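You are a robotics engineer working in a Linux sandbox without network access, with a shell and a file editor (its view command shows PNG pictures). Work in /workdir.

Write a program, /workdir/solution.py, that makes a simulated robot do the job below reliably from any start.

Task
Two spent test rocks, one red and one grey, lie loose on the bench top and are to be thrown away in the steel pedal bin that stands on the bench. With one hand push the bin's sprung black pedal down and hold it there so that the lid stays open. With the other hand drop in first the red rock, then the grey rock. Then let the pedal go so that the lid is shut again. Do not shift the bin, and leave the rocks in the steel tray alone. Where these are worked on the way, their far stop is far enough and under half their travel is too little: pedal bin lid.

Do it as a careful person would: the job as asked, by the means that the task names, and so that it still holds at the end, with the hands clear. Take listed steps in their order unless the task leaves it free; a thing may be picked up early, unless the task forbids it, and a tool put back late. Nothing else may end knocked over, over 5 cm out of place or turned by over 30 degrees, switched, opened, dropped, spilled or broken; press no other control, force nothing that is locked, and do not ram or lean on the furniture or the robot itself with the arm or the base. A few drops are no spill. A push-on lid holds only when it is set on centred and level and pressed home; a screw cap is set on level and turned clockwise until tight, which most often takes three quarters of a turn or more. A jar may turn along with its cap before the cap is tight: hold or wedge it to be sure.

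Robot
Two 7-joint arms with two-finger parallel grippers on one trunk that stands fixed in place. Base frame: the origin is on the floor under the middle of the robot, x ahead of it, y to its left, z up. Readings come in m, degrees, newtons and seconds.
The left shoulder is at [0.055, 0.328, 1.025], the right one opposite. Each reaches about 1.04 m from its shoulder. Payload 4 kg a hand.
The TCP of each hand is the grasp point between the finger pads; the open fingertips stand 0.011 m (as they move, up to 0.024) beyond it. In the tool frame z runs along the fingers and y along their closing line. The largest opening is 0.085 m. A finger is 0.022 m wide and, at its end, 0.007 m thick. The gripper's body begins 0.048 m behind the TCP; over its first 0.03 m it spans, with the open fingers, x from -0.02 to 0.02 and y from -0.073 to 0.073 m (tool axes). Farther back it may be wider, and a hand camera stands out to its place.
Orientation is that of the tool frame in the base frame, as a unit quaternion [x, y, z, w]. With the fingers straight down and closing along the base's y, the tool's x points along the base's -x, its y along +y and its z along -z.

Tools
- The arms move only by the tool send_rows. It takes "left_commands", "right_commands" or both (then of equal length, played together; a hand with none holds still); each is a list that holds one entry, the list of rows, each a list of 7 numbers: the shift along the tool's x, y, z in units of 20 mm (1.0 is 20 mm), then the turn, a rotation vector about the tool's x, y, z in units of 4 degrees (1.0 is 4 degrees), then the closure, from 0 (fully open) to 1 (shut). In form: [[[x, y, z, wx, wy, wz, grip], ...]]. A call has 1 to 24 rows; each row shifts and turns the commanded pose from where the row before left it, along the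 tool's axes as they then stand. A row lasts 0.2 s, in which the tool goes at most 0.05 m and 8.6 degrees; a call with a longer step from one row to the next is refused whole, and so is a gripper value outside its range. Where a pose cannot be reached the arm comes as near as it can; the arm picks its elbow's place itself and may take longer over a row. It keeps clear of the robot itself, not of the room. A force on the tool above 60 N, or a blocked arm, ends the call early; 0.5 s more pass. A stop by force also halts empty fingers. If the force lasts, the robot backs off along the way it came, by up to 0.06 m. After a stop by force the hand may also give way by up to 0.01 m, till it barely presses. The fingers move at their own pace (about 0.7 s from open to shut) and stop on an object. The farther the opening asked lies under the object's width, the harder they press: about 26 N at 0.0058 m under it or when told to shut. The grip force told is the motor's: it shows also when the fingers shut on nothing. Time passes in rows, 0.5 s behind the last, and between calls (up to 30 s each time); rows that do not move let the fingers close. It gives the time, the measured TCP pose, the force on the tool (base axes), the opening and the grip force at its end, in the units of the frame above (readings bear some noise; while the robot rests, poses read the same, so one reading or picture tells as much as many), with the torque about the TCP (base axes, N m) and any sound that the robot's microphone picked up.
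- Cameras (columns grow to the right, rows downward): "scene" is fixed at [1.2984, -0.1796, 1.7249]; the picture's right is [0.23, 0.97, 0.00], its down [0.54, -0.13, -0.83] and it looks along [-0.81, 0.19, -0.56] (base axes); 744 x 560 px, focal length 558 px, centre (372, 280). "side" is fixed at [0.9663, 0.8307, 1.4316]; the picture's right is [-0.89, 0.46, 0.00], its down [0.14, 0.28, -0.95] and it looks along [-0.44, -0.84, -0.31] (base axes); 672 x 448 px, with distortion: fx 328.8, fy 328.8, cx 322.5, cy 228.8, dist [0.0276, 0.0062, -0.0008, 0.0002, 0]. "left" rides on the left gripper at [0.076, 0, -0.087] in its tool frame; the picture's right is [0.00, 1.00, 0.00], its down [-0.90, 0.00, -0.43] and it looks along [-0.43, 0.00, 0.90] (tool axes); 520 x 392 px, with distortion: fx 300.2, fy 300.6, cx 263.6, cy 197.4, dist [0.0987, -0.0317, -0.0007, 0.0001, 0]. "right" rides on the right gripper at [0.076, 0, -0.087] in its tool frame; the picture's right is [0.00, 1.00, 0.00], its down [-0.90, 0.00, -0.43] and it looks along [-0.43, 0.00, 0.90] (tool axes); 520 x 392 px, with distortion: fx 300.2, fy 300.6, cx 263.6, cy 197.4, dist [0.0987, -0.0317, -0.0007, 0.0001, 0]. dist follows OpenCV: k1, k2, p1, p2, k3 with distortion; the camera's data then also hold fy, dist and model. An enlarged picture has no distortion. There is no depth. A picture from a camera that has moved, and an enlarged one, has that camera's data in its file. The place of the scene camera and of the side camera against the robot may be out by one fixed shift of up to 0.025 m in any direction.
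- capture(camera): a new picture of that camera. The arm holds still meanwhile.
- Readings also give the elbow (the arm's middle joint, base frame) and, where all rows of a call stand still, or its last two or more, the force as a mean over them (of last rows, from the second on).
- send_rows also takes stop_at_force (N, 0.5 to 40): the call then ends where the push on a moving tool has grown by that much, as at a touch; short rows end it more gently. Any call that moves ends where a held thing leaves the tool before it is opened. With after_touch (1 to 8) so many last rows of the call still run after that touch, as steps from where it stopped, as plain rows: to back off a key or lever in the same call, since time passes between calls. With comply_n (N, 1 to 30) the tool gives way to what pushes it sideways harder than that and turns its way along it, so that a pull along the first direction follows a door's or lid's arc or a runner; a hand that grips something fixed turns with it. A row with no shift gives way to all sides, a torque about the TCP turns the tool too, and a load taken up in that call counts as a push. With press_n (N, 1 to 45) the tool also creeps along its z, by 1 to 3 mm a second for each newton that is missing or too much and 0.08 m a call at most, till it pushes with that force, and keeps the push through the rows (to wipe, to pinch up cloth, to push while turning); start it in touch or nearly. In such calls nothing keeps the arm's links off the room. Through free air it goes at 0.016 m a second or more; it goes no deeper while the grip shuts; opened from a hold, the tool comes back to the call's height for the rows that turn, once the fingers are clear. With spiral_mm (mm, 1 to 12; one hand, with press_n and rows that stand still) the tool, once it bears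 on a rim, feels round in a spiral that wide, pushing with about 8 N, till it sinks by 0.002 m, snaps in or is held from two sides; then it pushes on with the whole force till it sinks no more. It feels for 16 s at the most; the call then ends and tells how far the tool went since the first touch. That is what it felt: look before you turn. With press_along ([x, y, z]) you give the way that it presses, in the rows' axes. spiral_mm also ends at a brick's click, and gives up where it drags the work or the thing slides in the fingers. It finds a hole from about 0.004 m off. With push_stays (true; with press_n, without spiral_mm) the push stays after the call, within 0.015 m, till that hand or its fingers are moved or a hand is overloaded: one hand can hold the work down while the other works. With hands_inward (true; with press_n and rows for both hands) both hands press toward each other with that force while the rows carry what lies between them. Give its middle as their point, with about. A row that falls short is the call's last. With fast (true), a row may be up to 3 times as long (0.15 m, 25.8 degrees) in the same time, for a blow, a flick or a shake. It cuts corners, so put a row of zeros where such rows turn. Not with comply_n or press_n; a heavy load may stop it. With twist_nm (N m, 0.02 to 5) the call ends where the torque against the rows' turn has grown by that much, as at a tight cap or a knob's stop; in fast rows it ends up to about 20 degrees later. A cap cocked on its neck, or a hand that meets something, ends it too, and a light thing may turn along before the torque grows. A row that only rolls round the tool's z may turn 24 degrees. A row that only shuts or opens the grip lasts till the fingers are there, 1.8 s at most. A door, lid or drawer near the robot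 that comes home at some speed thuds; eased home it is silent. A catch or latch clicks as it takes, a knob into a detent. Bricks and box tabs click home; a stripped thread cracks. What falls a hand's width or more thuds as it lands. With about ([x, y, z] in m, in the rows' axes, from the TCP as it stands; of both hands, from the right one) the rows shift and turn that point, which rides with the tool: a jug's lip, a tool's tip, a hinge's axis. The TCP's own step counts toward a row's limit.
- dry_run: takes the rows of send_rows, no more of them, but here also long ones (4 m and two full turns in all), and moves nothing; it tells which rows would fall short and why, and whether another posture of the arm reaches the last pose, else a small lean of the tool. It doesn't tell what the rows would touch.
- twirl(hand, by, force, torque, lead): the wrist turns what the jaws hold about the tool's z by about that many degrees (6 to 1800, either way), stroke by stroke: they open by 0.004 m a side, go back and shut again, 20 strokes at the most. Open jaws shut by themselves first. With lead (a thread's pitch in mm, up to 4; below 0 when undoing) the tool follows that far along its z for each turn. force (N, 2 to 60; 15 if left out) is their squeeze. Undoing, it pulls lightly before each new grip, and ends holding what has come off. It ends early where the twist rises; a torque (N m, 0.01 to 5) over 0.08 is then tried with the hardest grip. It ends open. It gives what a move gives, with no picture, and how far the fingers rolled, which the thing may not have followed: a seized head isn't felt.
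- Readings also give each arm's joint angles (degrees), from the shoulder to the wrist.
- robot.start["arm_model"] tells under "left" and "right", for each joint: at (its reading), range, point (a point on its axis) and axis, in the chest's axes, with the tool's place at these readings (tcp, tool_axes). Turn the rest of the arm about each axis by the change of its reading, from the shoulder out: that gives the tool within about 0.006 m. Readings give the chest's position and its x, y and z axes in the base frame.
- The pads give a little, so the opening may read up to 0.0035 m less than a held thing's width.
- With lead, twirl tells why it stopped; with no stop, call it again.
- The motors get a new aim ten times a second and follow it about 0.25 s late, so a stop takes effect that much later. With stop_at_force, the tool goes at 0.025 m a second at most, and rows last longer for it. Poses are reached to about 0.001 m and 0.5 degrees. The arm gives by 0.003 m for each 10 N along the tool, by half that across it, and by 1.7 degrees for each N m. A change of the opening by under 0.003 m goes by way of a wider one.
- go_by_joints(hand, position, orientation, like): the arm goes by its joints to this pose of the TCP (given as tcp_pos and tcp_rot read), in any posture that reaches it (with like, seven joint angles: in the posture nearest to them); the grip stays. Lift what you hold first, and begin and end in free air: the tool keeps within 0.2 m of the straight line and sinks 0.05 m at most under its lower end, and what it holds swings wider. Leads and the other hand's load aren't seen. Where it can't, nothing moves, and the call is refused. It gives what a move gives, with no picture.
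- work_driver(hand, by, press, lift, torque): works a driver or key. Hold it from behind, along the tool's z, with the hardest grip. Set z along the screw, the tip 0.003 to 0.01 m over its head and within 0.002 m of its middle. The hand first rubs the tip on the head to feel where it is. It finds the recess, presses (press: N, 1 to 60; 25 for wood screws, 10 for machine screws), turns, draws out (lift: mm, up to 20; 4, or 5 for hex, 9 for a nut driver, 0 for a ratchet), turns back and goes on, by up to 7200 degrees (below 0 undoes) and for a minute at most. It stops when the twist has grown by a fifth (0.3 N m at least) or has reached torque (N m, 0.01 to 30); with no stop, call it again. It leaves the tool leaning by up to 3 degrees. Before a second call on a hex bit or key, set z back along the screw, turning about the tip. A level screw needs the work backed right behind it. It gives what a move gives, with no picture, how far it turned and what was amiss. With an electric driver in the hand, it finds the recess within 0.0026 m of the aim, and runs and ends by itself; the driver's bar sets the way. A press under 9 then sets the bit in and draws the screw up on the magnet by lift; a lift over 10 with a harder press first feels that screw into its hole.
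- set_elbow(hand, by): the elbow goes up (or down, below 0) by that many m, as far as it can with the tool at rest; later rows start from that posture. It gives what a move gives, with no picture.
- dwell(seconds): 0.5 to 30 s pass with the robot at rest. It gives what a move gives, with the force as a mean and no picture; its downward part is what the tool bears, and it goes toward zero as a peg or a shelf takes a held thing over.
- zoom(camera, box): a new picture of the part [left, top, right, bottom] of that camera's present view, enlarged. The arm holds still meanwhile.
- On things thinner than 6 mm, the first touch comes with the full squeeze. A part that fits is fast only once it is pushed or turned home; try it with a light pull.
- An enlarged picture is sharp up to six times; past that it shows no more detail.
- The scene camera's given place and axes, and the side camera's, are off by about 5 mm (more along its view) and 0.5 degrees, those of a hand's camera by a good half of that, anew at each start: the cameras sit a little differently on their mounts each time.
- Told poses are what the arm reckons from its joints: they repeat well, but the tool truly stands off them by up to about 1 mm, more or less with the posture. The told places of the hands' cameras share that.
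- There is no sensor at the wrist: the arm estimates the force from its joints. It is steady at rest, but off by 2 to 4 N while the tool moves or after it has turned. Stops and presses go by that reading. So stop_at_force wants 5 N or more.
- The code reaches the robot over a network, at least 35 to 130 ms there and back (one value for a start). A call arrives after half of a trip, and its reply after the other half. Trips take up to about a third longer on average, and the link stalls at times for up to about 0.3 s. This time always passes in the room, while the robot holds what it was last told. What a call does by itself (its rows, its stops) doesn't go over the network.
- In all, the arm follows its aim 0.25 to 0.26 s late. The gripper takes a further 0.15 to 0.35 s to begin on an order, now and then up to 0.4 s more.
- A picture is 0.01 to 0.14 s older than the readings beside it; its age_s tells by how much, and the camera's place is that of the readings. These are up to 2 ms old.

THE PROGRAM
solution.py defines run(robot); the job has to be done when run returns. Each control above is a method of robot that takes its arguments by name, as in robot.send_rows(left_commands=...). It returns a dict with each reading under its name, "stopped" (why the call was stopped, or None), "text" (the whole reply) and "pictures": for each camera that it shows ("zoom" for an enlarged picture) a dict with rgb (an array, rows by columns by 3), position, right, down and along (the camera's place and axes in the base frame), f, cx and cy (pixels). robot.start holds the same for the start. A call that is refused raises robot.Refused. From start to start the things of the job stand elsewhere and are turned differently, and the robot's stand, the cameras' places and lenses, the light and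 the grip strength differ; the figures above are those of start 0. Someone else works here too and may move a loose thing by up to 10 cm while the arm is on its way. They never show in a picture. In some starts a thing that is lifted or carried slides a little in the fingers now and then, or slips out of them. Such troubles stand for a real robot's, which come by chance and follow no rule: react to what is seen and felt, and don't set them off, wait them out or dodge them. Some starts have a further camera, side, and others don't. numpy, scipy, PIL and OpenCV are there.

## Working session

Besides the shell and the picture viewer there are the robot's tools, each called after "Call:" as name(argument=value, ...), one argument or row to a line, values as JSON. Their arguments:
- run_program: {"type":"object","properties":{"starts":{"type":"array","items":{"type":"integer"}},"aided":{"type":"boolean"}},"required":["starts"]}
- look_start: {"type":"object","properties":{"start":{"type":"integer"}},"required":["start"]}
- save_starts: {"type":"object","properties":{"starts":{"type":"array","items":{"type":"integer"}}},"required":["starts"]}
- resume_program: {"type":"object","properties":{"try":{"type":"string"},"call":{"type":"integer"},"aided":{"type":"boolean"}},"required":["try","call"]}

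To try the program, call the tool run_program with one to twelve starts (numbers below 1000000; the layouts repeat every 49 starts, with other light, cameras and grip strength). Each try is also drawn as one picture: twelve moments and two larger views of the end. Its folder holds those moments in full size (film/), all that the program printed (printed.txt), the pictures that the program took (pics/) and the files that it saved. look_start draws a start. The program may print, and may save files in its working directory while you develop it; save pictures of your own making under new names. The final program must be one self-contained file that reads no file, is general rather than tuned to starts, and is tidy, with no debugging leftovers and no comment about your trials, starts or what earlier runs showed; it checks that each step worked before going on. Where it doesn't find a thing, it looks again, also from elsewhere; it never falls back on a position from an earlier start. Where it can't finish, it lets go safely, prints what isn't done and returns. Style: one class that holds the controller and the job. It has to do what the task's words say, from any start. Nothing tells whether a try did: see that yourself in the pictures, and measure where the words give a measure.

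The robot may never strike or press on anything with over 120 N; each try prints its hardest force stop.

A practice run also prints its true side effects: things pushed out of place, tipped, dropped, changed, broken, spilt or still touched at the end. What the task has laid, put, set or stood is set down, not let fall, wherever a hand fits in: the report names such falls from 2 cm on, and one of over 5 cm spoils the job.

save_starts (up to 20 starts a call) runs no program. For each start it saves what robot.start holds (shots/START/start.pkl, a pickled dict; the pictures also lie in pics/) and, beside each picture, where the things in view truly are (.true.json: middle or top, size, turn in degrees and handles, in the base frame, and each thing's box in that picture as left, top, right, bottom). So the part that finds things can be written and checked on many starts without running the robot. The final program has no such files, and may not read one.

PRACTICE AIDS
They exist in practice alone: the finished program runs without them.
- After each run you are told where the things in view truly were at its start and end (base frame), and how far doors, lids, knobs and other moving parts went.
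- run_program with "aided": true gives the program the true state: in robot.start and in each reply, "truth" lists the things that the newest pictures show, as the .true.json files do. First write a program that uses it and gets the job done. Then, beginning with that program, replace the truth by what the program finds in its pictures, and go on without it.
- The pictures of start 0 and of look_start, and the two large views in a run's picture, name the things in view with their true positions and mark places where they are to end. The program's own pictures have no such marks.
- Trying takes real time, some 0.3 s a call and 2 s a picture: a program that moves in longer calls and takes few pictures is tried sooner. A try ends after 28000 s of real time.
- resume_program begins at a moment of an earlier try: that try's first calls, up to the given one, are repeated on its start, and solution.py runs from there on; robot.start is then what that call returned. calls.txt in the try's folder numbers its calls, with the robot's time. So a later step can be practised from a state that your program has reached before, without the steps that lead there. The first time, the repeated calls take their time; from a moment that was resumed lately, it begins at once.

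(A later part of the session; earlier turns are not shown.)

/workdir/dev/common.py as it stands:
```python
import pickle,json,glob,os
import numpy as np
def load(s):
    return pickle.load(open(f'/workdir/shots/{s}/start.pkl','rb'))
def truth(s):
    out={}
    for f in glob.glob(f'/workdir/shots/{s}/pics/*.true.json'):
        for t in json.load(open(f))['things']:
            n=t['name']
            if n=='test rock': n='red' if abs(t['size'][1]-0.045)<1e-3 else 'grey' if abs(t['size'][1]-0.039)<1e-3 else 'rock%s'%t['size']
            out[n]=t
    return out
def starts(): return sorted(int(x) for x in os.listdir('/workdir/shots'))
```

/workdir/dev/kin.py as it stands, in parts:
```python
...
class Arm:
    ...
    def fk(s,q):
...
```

```bash
cd /workdir; ls runs runs/*4_start0; cat runs/*4_start0/printed.txt
```

```text
runs:
003_start0
004_start0

runs/004_start0:
calib.pkl
calls.txt
film
film.png
pics
printed.txt
solution.py
GO left [0.46 0.   1.36] err 0.0 dq 173.0 miss [ 0.7 -1.2  3.1  0.1 -2.6 -1.5  1. ] t 9.6 None
GO left [0.46 0.   1.36] err 0.0 dq 87.0 miss [ 1.8 -1.5  4.9  0.1 -3.2 -1.9  1. ] t 14.9 None
GO left [0.46 0.   1.36] err 0.0 dq 0.0 miss [ 0.  -0.   0.   0.  -0.1  0.2 -0.1] t 18.2 None
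GO left [0.46 0.   1.36] err 0.0 dq 87.0 miss [ 1.4 -1.7  4.6  0.2 -3.5 -1.9  1.6] t 23.6 None
GO left [0.5 0.3 1.3] err 0.0 dq 106.0 miss [ 1.3 -1.9  5.8  0.5 -3.9 -1.   2.6] t 31.7 None
refused it found no way there; nothing moved 0.13833766041956358
GO left [0.6  0.35 1.3 ] err 0.0 dq 172.0 miss [ 0.1 -1.8  5.6  0.3 -4.9 -2.   1.1] t 41.6 None
GO right [ 0.5  -0.3   1.35] err 0.0 dq 44.0 miss [-1.1 -1.   1.5 -0.7 -2.1  1.3  0.8] t 44.5 None
refused it found no way there; nothing moved 0.09895262176825359
refused it found no way there; nothing moved 0.024543576351091913
[0, 0, 0] [ 0.2  0.   0.1  0.1  0.  -0.1  0. ] minnorm [ 0.2  0.   0.1  0.1  0.  -0.1 -0. ]
[0, 0, 0] [0. 0. 0. 0. 0. 0. 0.] minnorm [0. 0. 0. 0. 0. 0. 0.]
[0.2, 0, 0] [37.  -0.2 31.3 21.1  6.7 -7.8  5. ] minnorm [41.4  2.  30.3 21.1 10.6 -9.7  1.9]
[-0.2, 0, 0] [-36.6   0.3 -31.2 -20.7  -6.4   7.5  -5. ] minnorm [-36.7   2.3 -36.9 -20.7  -1.7   5.8  -7.1]
[0, 0, -0.2] [-31.9   7.9 -58.8 -20.9  23.6   9.6 -14.8] minnorm [-23.5   6.2 -37.2 -20.9  12.    6.2 -11.4]
[0, 0, 0.2] [ 18.    3.6  12.   24.1   4.8 -19.5   1.1] minnorm [ 21.3   2.9  17.4  24.    2.8 -19.2   3.4]
```

```bash
cd /workdir; cat > dev/grid.py <<'E'
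import pickle,cv2,numpy as np
from scipy.spatial.transform import Rotation as Rot
st,log=pickle.load(open('runs/004_start0/calib.pkl','rb'))
def proj(c,P):
    d=P-c['position'];z=d@c['along']
    return np.stack([c['cx']+c['f']*(d@c['right'])/z,c['cy']+c['f']*(d@c['down'])/z],-1)
ims=[]
for name,c,r in log[:4]:
    p=np.array(r['left_tcp_pos']);R=Rot.from_quat(r['left_tcp_rot']).as_matrix()
    ax=0 if 'xup' in name else 1
    zz=np.arange(-0.40,0.06,0.0005);aa=np.arange(0.125,-0.125,-0.0005)
    P=p+zz[None,:,None]*R[:,2]+aa[:,None,None]*R[:,ax]
    uv=proj(c,P).astype(np.float32)
    im=cv2.remap(c['rgb'][:,:,::-1],uv[...,0],uv[...,1],cv2.INTER_LINEAR)
    im=(255*(im/255.)**0.6).astype(np.uint8)
    ov=im.copy()
    for k in range(-40,7,2):
        x=int(round((k/100+0.4)/0.0005));cv2.line(ov,(x,0),(x,499),(0,0,255) if k==0 else (0,255,255),1)
        if k%4==0:cv2.putText(im,str(k),(x-8,12),0,0.4,(0,0,255))
    for k in range(-12,13,2):
        y=int(round((0.125-k/100)/0.0005));cv2.line(ov,(0,y),(919,y),(0,0,255) if k==0 else (0,255,255),1);cv2.putText(im,str(k),(2,y),0,0.4,(0,0,255))
    im=cv2.addWeighted(im,.7,ov,.3,0);cv2.putText(im,name,(800,480),0,.8,(255,0,0),2)
    ims.append(im)
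cv2.imwrite('dev/a.png',np.vstack([np.hstack([ims[0],ims[1]]),np.hstack([ims[3],ims[2]])]))
E
python3 dev/grid.py
```

```text
(no output)
```

View /workdir/dev/a.png

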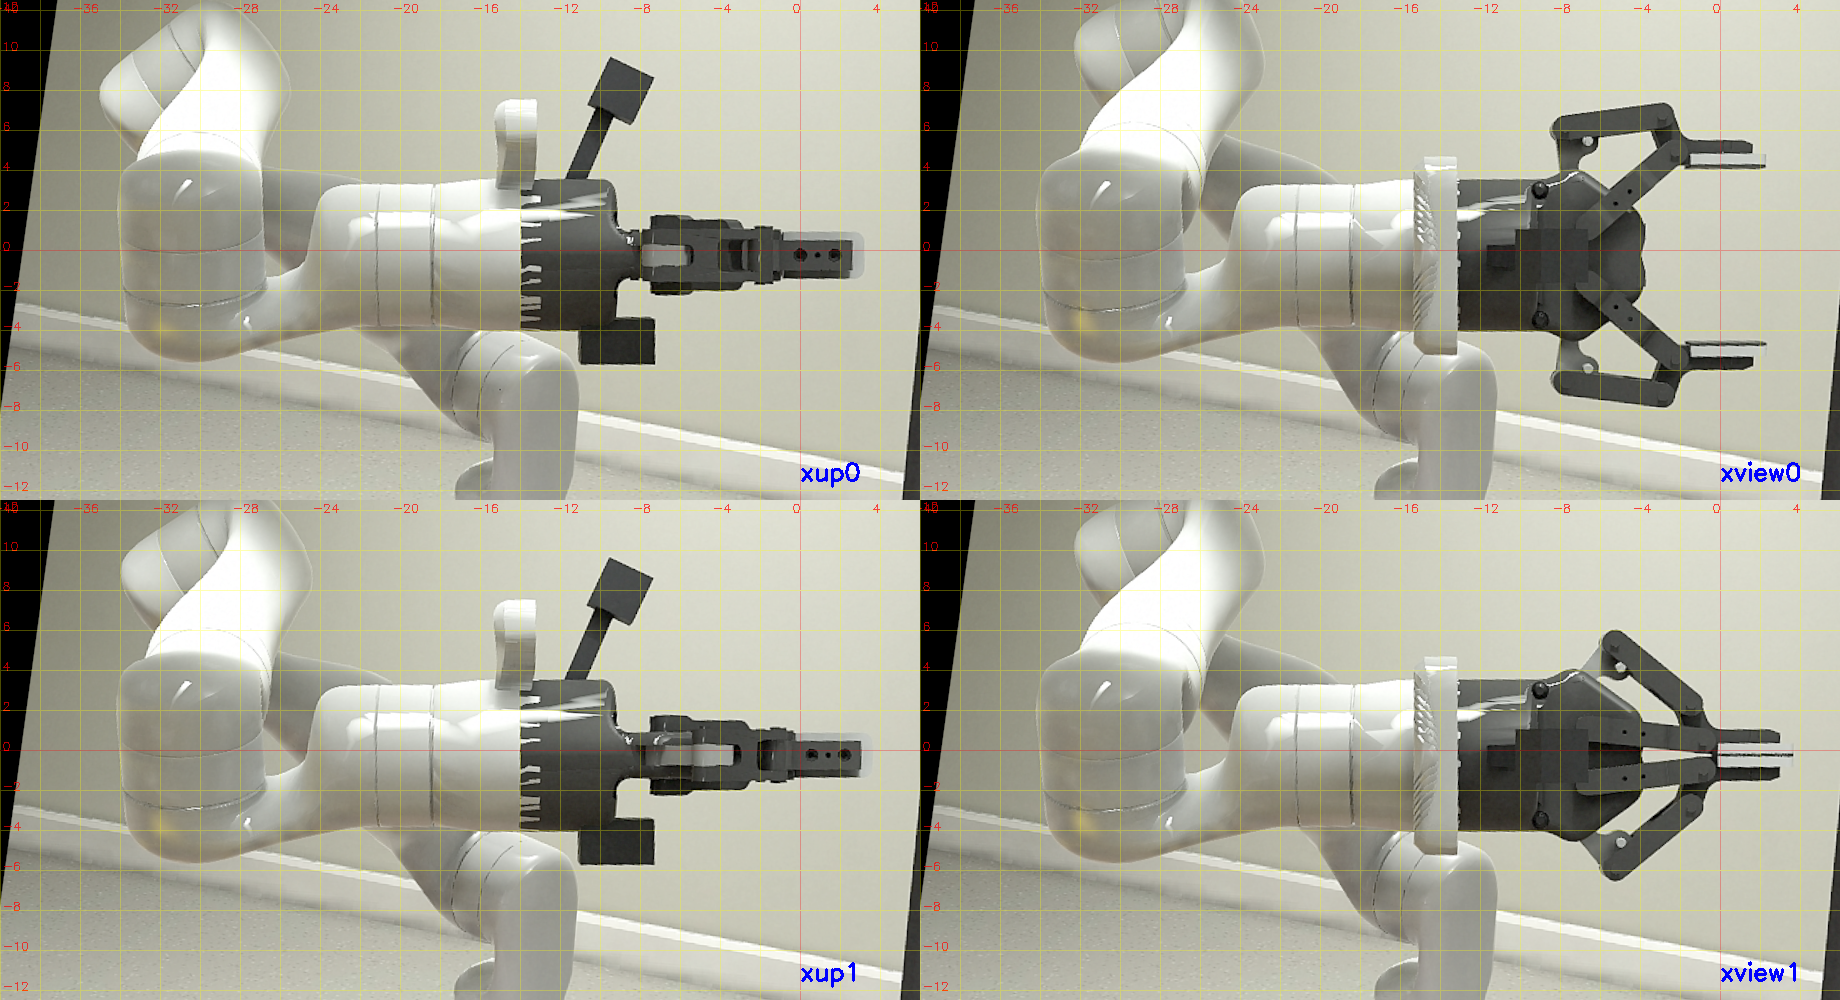

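```bash
cd /workdir; cat > dev/camvar.py <<'E'
from common import *
from scipy.spatial.transform import Rotation as Rot
rows=[]
for s in starts():
    d=load(s)
    for h in('left','right'):
        c=d['pictures'][h];R=Rot.from_quat(d[h+'_tcp_rot']).as_matrix()
        rows.append(np.r_[R.T@(c['position']-d[h+'_tcp_pos']),R.T@c['along'],c['f'],c['cx'],c['cy'],c['dist'][:2] if 'dist' in c else [0,0],c['rgb'].shape[:2],d[h+'_gripper_width']])
rows=np.array(rows);np.set_printoptions(precision=3,suppress=True,linewidth=200)
print(rows.min(0));print(rows.max(0))
for cam in('scene','side'):
    r=np.array([np.r_[c['position'],c['f'],c['rgb'].shape[:2],c['dist'][0] if 'dist' in c else 0] for c in (load(s)['pictures'][cam] for s in starts())]);print(cam,r.min(0),r.max(0))
print({load(s)['pictures'][c].get('model') for s in starts() for c in('left','scene','side')})
E
python3 dev/camvar.py
cat > dev/ov.py <<'E'
import pickle,cv2,numpy as np
from common import *
from kin import *
st,log=pickle.load(open('runs/004_start0/calib.pkl','rb'))
def proj(c,P):
    d=P-c['position'];z=d@c['along']
    return np.stack([c['cx']+c['f']*(d@c['right'])/z,c['cy']+c['f']*(d@c['down'])/z],-1),z
def spheres(a,q):
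    x,R,P,A=[v[0] for v in a.fk(q)];S=[]
    for j,off,r in((1,.032,.056),(3,.028,.054),(5,.022,.044)):
        S+=[(P[j]+s*off*A[j],r) for s in(-1,1)]
    S+=[(P[0]+[0,0,z],.05) for z in(-.1,-.03,.04)]
    S+=[(P[1]+(P[3]-P[1])*t,.056) for t in(.17,.33,.5,.67,.83)]
    S+=[(P[3]+(P[5]-P[3])*t,r) for t,r in((.18,.054),(.36,.05),(.52,.045),(.68,.043),(.84,.046))]
    return S
ims=[]
for c,r in[(log[4][1],log[4][2]),(log[5][1],log[5][2]),(log[-2][1],log[-2][2]),(log[-1][1],log[-1][2])]+[(load(s)['pictures']['scene'],load(s)) for s in(3,24)]:
    im=c['rgb'][:,:,::-1].copy()
    S=[]
    for h in('left','right'): S+=spheres(Arm(st,h),np.radians(r[h+'_joint angles']))
    S+=[(np.array([0.0,0,z]),.03) for z in np.arange(.8,1.5,.1)]+[(np.array([0.02,y,1.55]),.08) for y in(-.05,.05)]
    for p,rad in S:
        uv,z=proj(c,p);cv2.circle(im,tuple(uv.round().astype(int).tolist()),int(rad*c['f']/z),(0,0,255),1)
    ims.append(cv2.resize(im,(620,int(620*im.shape[0]/im.shape[1]))))
ims=[np.pad(i,((0,467-i.shape[0]),(0,0),(0,0))) for i in ims]
cv2.imwrite('dev/a.png',np.vstack([np.hstack(ims[:3]),np.hstack(ims[3:])]))
cv2.imwrite('dev/b.png',np.hstack([l[1]['rgb'][:,:,::-1] for l in log if l[0] in('l1','l3','r1')]))
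E
python3 dev/ov.py
```

```text
[  0.076  -0.001  -0.087  -0.432  -0.003   0.902 300.2   263.6   197.4     0.099  -0.032 392.    520.      0.085]
[  0.077   0.001  -0.086  -0.428   0.002   0.904 300.2   263.6   197.4     0.099  -0.032 392.    520.      0.085]
scene [  0.31   -0.668   1.652 455.9   560.    744.      0.   ] [  1.542   0.793   2.234 769.3   560.    744.      0.   ]
side [  0.018  -0.86    1.33  323.4   448.    672.      0.028] [  1.451   1.629   1.629 610.6   448.    672.      0.028]
{None, 'radial'}
```

View /workdir/dev/a.png

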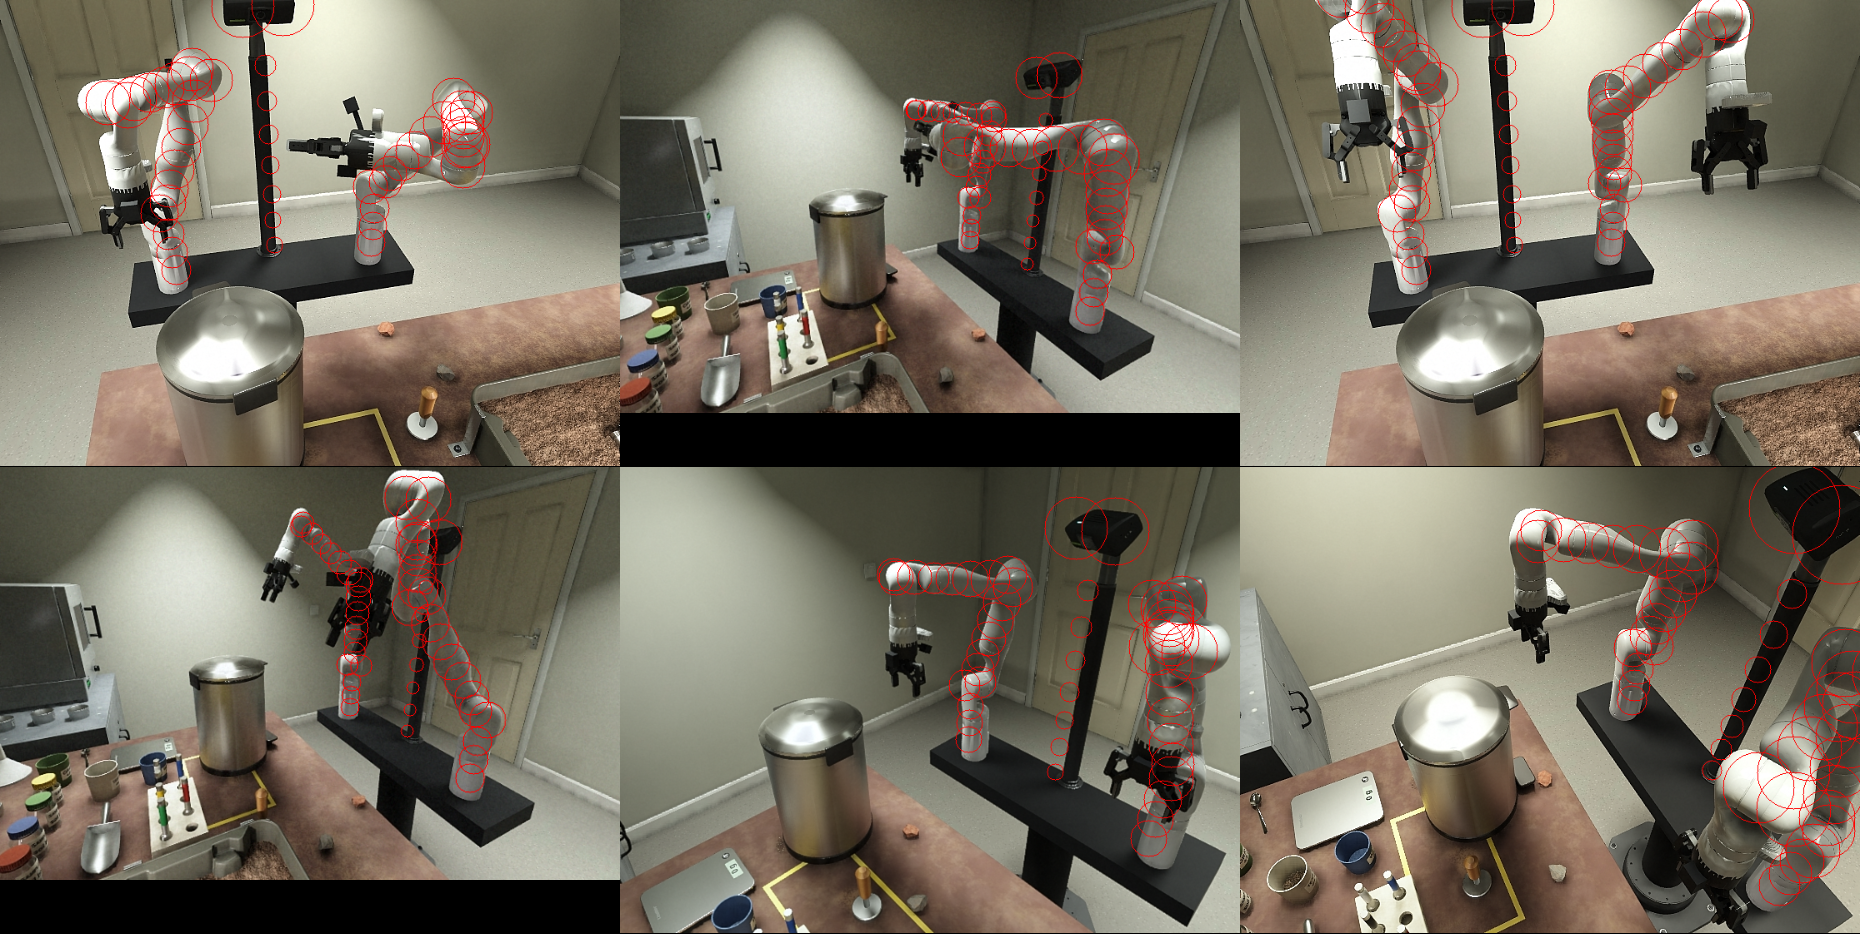

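View /workdir/dev/b.png

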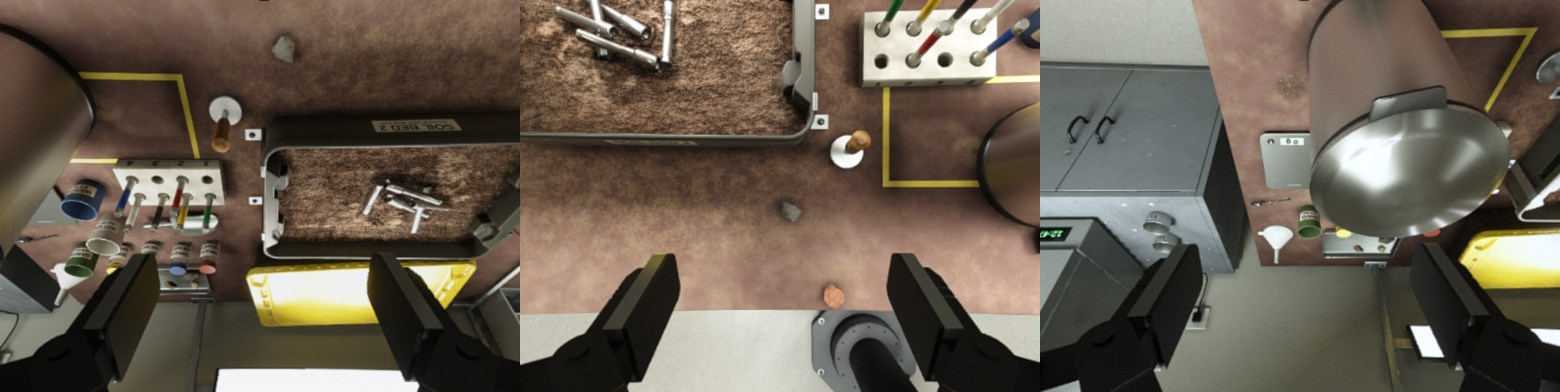

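```bash
cd /workdir; cat >> dev/common.py <<'E'
import cv2
def project(c,P):
    d=np.asarray(P,float)-c['position'];z=d@c['along'];zz=np.maximum(z,1e-3)
    x=(d@c['right'])/zz;y=(d@c['down'])/zz
    k1,k2,p1,p2,k3=c.get('dist',np.zeros(5));r2=np.minimum(x*x+y*y,2.0);g=1+r2*(k1+r2*(k2+r2*k3))
    u=x*g+2*p1*x*y+p2*(r2+2*x*x);v=y*g+p1*(r2+2*y*y)+2*p2*x*y
    uv=np.stack([c['cx']+c['f']*u,c['cy']+c.get('fy',c['f'])*v],-1)
    h,w=c['rgb'].shape[:2]
    return uv,(z>.02)&(uv[...,0]>0)&(uv[...,0]<w-1)&(uv[...,1]>0)&(uv[...,1]<h-1)
def binpose(s):
    t=truth(s);b=t['pedal bin'];l=t['pedal bin lid'];d=np.array(l['handles'][0])-l['pivot']
    return np.array([b['centre'][0],b['centre'][1],np.arctan2(d[1],d[0])])
E
cat > dev/geo.py <<'E'
from common import *
import pickle
def rect(c,b,L):
    R=np.array([[np.cos(b[2]),-np.sin(b[2]),0],[np.sin(b[2]),np.cos(b[2]),0],[0,0,1]])
    uv,ok=project(c,L@R.T+[b[0],b[1],0]);uv=uv.astype(np.float32)
    return cv2.remap(c['rgb'][:,:,::-1],uv[...,0],uv[...,1],cv2.INTER_LINEAR).astype(float),ok
def grid(im,xs,ys):
    im=(255*(np.nan_to_num(im)/255.)**0.7).astype(np.uint8);ov=im.copy()
    for k in range(int(np.ceil(xs.min()*100)),int(xs.max()*100)+1):
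        x=int(np.abs(xs-k/100).argmin());cv2.line(ov,(x,0),(x,999),(0,255,255),1)
        if k%2==0:cv2.putText(im,str(k),(x-8,12),0,0.4,(0,0,255))
    for k in range(int(np.ceil(ys.min()*100)),int(ys.max()*100)+1):
        y=int(np.abs(ys-k/100).argmin());cv2.line(ov,(0,y),(999,y),(0,255,255),1)
        if k%2==0:cv2.putText(im,str(k),(0,y+4),0,0.4,(0,0,255))
    return cv2.addWeighted(im,.8,ov,.2,0)
out=[]
xs=np.arange(.09,.21,.0004);ys=np.arange(-.07,.07,.0004)
L=np.stack(np.broadcast_arrays(xs[None],ys[:,None],.819),-1)
acc=[rect(load(s)['pictures']['right'],binpose(s),L)[0] for s in(0,1,6,9,10,11,13,14,15,16,18)]
out.append(grid(np.median(acc,0),xs,ys))
import json
def pic(n):
    c={k:np.array(v) if isinstance(v,list) else v for k,v in json.load(open(n+'.json')).items()};c['rgb']=cv2.imread(n+'.png')[:,:,::-1];return c
b=binpose(0)
out.append(grid(rect(pic('runs/003_start0/pics/018_right'),b,L)[0],xs,ys))
st,log=pickle.load(open('runs/004_start0/calib.pkl','rb'))
L[...,2]=1.127
out.append(grid(rect([l[1] for l in log if l[0]=='r1'][0],b,L)[0],xs,ys))
# side profiles through the axis, square to the view
ys=np.arange(1.19,1.05,-.0004)
for c,sg in((pic('runs/003_start0/pics/010_left'),1),(pic('runs/003_start0/pics/001_zoom'),-1)):
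    L=np.stack(np.broadcast_arrays(sg*(xs[None]-.03),0.,ys[:,None]),-1)
    out.append(grid(rect(c,b,L)[0],xs-.03,ys))
c=pic('runs/003_start0/pics/001_zoom')
top=np.hstack(out)
xs=np.arange(-.2,.2,.0008);ys=np.arange(1.19,.75,-.0008)
o2=[]
for c in(pic('runs/003_start0/pics/010_left'),pic('runs/003_start0/pics/001_zoom'),pic('runs/003_start0/pics/018_right')):
    v=c['position'][:2]-b[:2];a=np.arctan2(v[1],v[0])+xs*6
    L=np.stack(np.broadcast_arrays(.125*np.cos(a)[None],.125*np.sin(a)[None],ys[:,None]),-1)
    o2.append(grid(rect(c,[b[0],b[1],0],L)[0],xs,ys))
bot=np.hstack(o2);w=min(top.shape[1],bot.shape[1])
cv2.imwrite('dev/a.png',np.vstack([top[:,:w],bot[:150,:w],bot[-130:,:w]]))
E
python3 dev/geo.py
```

```text
(no output)
```

View /workdir/dev/a.png

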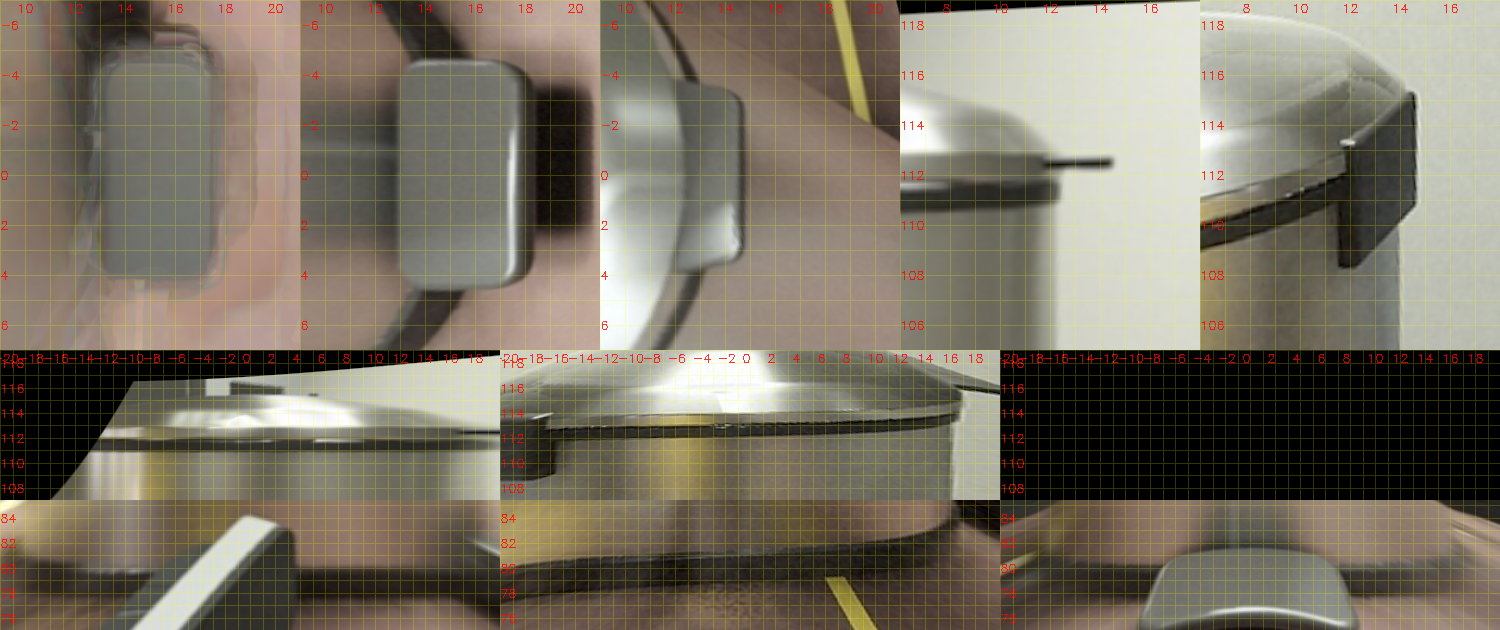

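```bash
cd /workdir; cat > dev/binc.py <<'E'
from common import *
import time
from scipy import ndimage as ndi
BENCH=.775
def sample(c,img,P):
    uv,ok=project(c,P);uv=uv.astype(np.float32)
    sh=uv.shape[:-1];u=uv.reshape(-1,sh[-1],2)
    return cv2.remap(img,u[...,0],u[...,1],cv2.INTER_LINEAR).reshape(sh+img.shape[2:]),ok
BANDS=(((.125,.787),(.142,.775),(.122,.818)),((.125,1.113),(.122,1.096),(.112,1.134)))
def band_score(c,L,xy,band):
    tot=np.zeros(xy.shape[:-1])
    to=c['position'][:2]-xy;base=np.arctan2(to[...,1],to[...,0])
    half=np.arccos(np.clip(.125/np.linalg.norm(to,axis=-1),0,1))
    for a in np.linspace(-.92,.92,15):
        u=np.stack([np.cos(base+a*half),np.sin(base+a*half)],-1)
        v=[sample(c,L,np.concatenate([xy+r*u,np.full(xy.shape[:-1]+(1,),z)],-1)) for r,z in band]
        ok=v[0][1]&v[1][1]&v[2][1]
        tot+=ok*(np.clip(np.minimum(v[1][0],v[2][0])-v[0][0],0,.45)-.05)
    return tot/15/.4
if __name__=='__main__':
  xs=np.arange(.2,1.0,.006);ys=np.arange(-.85,.7,.006)
  xy=np.stack(np.meshgrid(xs,ys,indexing='ij'),-1)
  for s in starts():
    d=load(s);t0=time.time();maps={}
    for n,c in d['pictures'].items():
        L=np.log(cv2.GaussianBlur(c['rgb'].astype(np.float32).max(2),(0,0),.6)+12)
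        maps[n]=sum(ndi.maximum_filter(band_score(c,L,xy,b),3 if n in('left','right') else 11) for b in BANDS)
    b=binpose(s);out=[]
    for use in(list(maps),['scene','left','right']):
        T=ndi.gaussian_filter(sum(maps[n] for n in use),1);i=np.unravel_index(T.argmax(),T.shape)
        far=np.linalg.norm(xy-xy[i],axis=-1)>.09
        out.append('err %.3f best %.2f second %.2f'%(np.linalg.norm(xy[i]-b[:2]),T[i],T[far].max()))
    print(s,out,[round(m[i],2).item() for m in maps.values()],round(time.time()-t0,1))
E
python3 dev/binc.py
```

```text
0 ['err 0.004 best 2.93 second 1.66', 'err 0.660 best 1.51 second 1.29'] [-0.1, 0.0, 2.0, 0.15] 0.5
1 ['err 0.004 best 3.61 second 1.59', 'err 0.004 best 2.04 second 1.51'] [1.35, 0.55, 0.21, 1.57] 0.5
2 ['err 0.005 best 3.42 second 1.51', 'err 0.005 best 1.84 second 1.49'] [0.8, 0.98, 0.18, 1.61] 0.5
3 ['err 0.003 best 4.01 second 1.49', 'err 0.004 best 2.38 second 1.55'] [1.52, 0.91, 0.0, 1.7] 0.5
4 ['err 0.005 best 3.89 second 1.34', 'err 0.004 best 2.21 second 1.35'] [1.46, 0.8, 0.0, 1.58] 0.5
5 ['err 0.004 best 3.70 second 1.34', 'err 0.004 best 2.36 second 0.99'] [1.3, 0.67, 0.42, 1.34] 0.5
6 ['err 0.007 best 2.87 second 1.85', 'err 0.002 best 2.07 second 1.96'] [1.19, 0.5, 0.43, 0.76] 0.5
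7 ['err 0.012 best 2.52 second 1.61', 'err 0.556 best 1.50 second 1.36'] [-0.09, 0.0, 2.0, 0.11] 0.5
8 ['err 0.004 best 3.75 second 1.83', 'err 0.004 best 2.26 second 1.72'] [1.34, 0.67, 0.35, 1.5] 0.5
9 ['err 0.005 best 3.02 second 1.12', 'err 0.005 best 1.52 second 1.23'] [0.78, 0.47, 0.37, 1.5] 0.5
10 ['err 0.008 best 2.64 second 1.41', 'err 0.705 best 1.59 second 1.55'] [-0.1, 0.0, 2.0, -0.18] 0.5
11 ['err 0.007 best 2.64 second 1.28', 'err 0.008 best 1.50 second 1.42'] [0.64, 0.9, 0.0, 1.07] 0.4
12 ['err 0.001 best 3.76 second 1.68', 'err 0.001 best 2.27 second 1.64'] [1.04, 0.89, 0.38, 1.49] 0.5
13 ['err 0.002 best 3.33 second 1.77', 'err 0.002 best 1.95 second 1.57'] [0.93, 0.82, 0.3, 1.38] 0.4
14 ['err 0.004 best 2.17 second 1.82', 'err 0.469 best 1.69 second 1.47'] [0.07, 0.0, 1.95, 0.16] 0.5
15 ['err 0.014 best 1.93 second 1.01', 'err 0.423 best 1.09 second 1.09'] [0.0, 1.21, 0.0, -0.08] 0.5
16 ['err 0.006 best 3.03 second 1.08', 'err 0.006 best 1.47 second 0.87'] [0.6, 0.49, 0.43, 1.56] 0.5
17 ['err 0.004 best 3.45 second 1.25', 'err 0.004 best 1.69 second 1.31'] [0.84, 0.74, 0.17, 1.76] 0.5
18 ['err 0.002 best 3.51 second 1.84', 'err 0.002 best 2.69 second 1.80'] [1.47, 0.8, 0.46, 0.82] 0.5
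19 ['err 0.006 best 3.37 second 1.75', 'err 0.002 best 1.83 second 1.58'] [0.98, 0.89, 0.0, 1.55] 0.6
20 ['err 0.007 best 3.06 second 1.53', 'err 0.006 best 2.00 second 1.51'] [1.09, 0.94, 0.06, 0.95] 0.5
21 ['err 0.006 best 4.32 second 1.24', 'err 0.006 best 2.78 second 1.28'] [1.5, 0.77, 0.58, 1.55] 0.5
22 ['err 0.005 best 2.85 second 1.16', 'err 0.004 best 1.16 second 0.98'] [0.4, 0.47, 0.31, 1.73] 0.5
23 ['err 0.026 best 3.54 second 1.03', 'err 0.007 best 2.40 second 1.03'] [1.44, 0.69, 0.37, 1.04] 0.5
24 ['err 0.012 best 3.65 second 1.59', 'err 0.008 best 2.32 second 1.58'] [1.59, 0.61, 0.16, 1.24] 0.5
25 ['err 0.001 best 2.04 second 1.25', 'err 0.001 best 1.49 second 0.96'] [0.6, 0.96, 0.0, 0.55] 0.5
26 ['err 0.008 best 3.27 second 1.69', 'err 0.425 best 1.74 second 1.67'] [0.23, 1.89, 0.0, -0.05] 0.5
27 ['err 0.003 best 3.42 second 1.80', 'err 0.003 best 2.03 second 1.57'] [0.71, 0.94, 0.45, 1.39] 0.5
28 ['err 0.008 best 3.26 second 1.83', 'err 0.008 best 1.83 second 1.63'] [0.52, 0.81, 0.57, 1.43] 0.5
29 ['err 0.012 best 3.48 second 1.69', 'err 0.007 best 1.84 second 1.64'] [0.84, 0.88, 0.17, 1.71] 0.5
30 ['err 0.004 best 4.00 second 1.46', 'err 0.004 best 2.25 second 1.48'] [0.92, 0.98, 0.46, 1.75] 0.5
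31 ['err 0.004 best 4.07 second 1.82', 'err 0.004 best 2.57 second 1.89'] [1.59, 0.7, 0.51, 1.54] 0.5
32 ['err 0.006 best 3.19 second 1.87', 'err 0.768 best 1.64 second 1.63'] [0.23, 0.0, 1.5, 0.23] 0.5
33 ['err 0.004 best 2.83 second 1.76', 'err 0.666 best 1.65 second 1.40'] [-0.03, 0.0, 2.0, 0.1] 0.5
34 ['err 0.004 best 3.47 second 1.73', 'err 0.004 best 2.10 second 1.68'] [1.2, 0.96, 0.0, 1.37] 0.5
35 ['err 0.009 best 2.75 second 1.11', 'err 0.007 best 1.17 second 0.99'] [0.21, 0.67, 0.33, 1.63] 0.5
36 ['err 0.008 best 2.99 second 2.11', 'err 0.008 best 2.11 second 1.93'] [1.55, 0.22, 0.41, 0.88] 0.5
37 ['err 0.001 best 2.93 second 1.21', 'err 0.001 best 1.53 second 1.01'] [0.59, 0.6, 0.37, 1.42] 0.4
38 ['err 0.004 best 3.14 second 1.51', 'err 0.004 best 2.18 second 1.59'] [1.3, 0.92, 0.0, 0.96] 0.4
```

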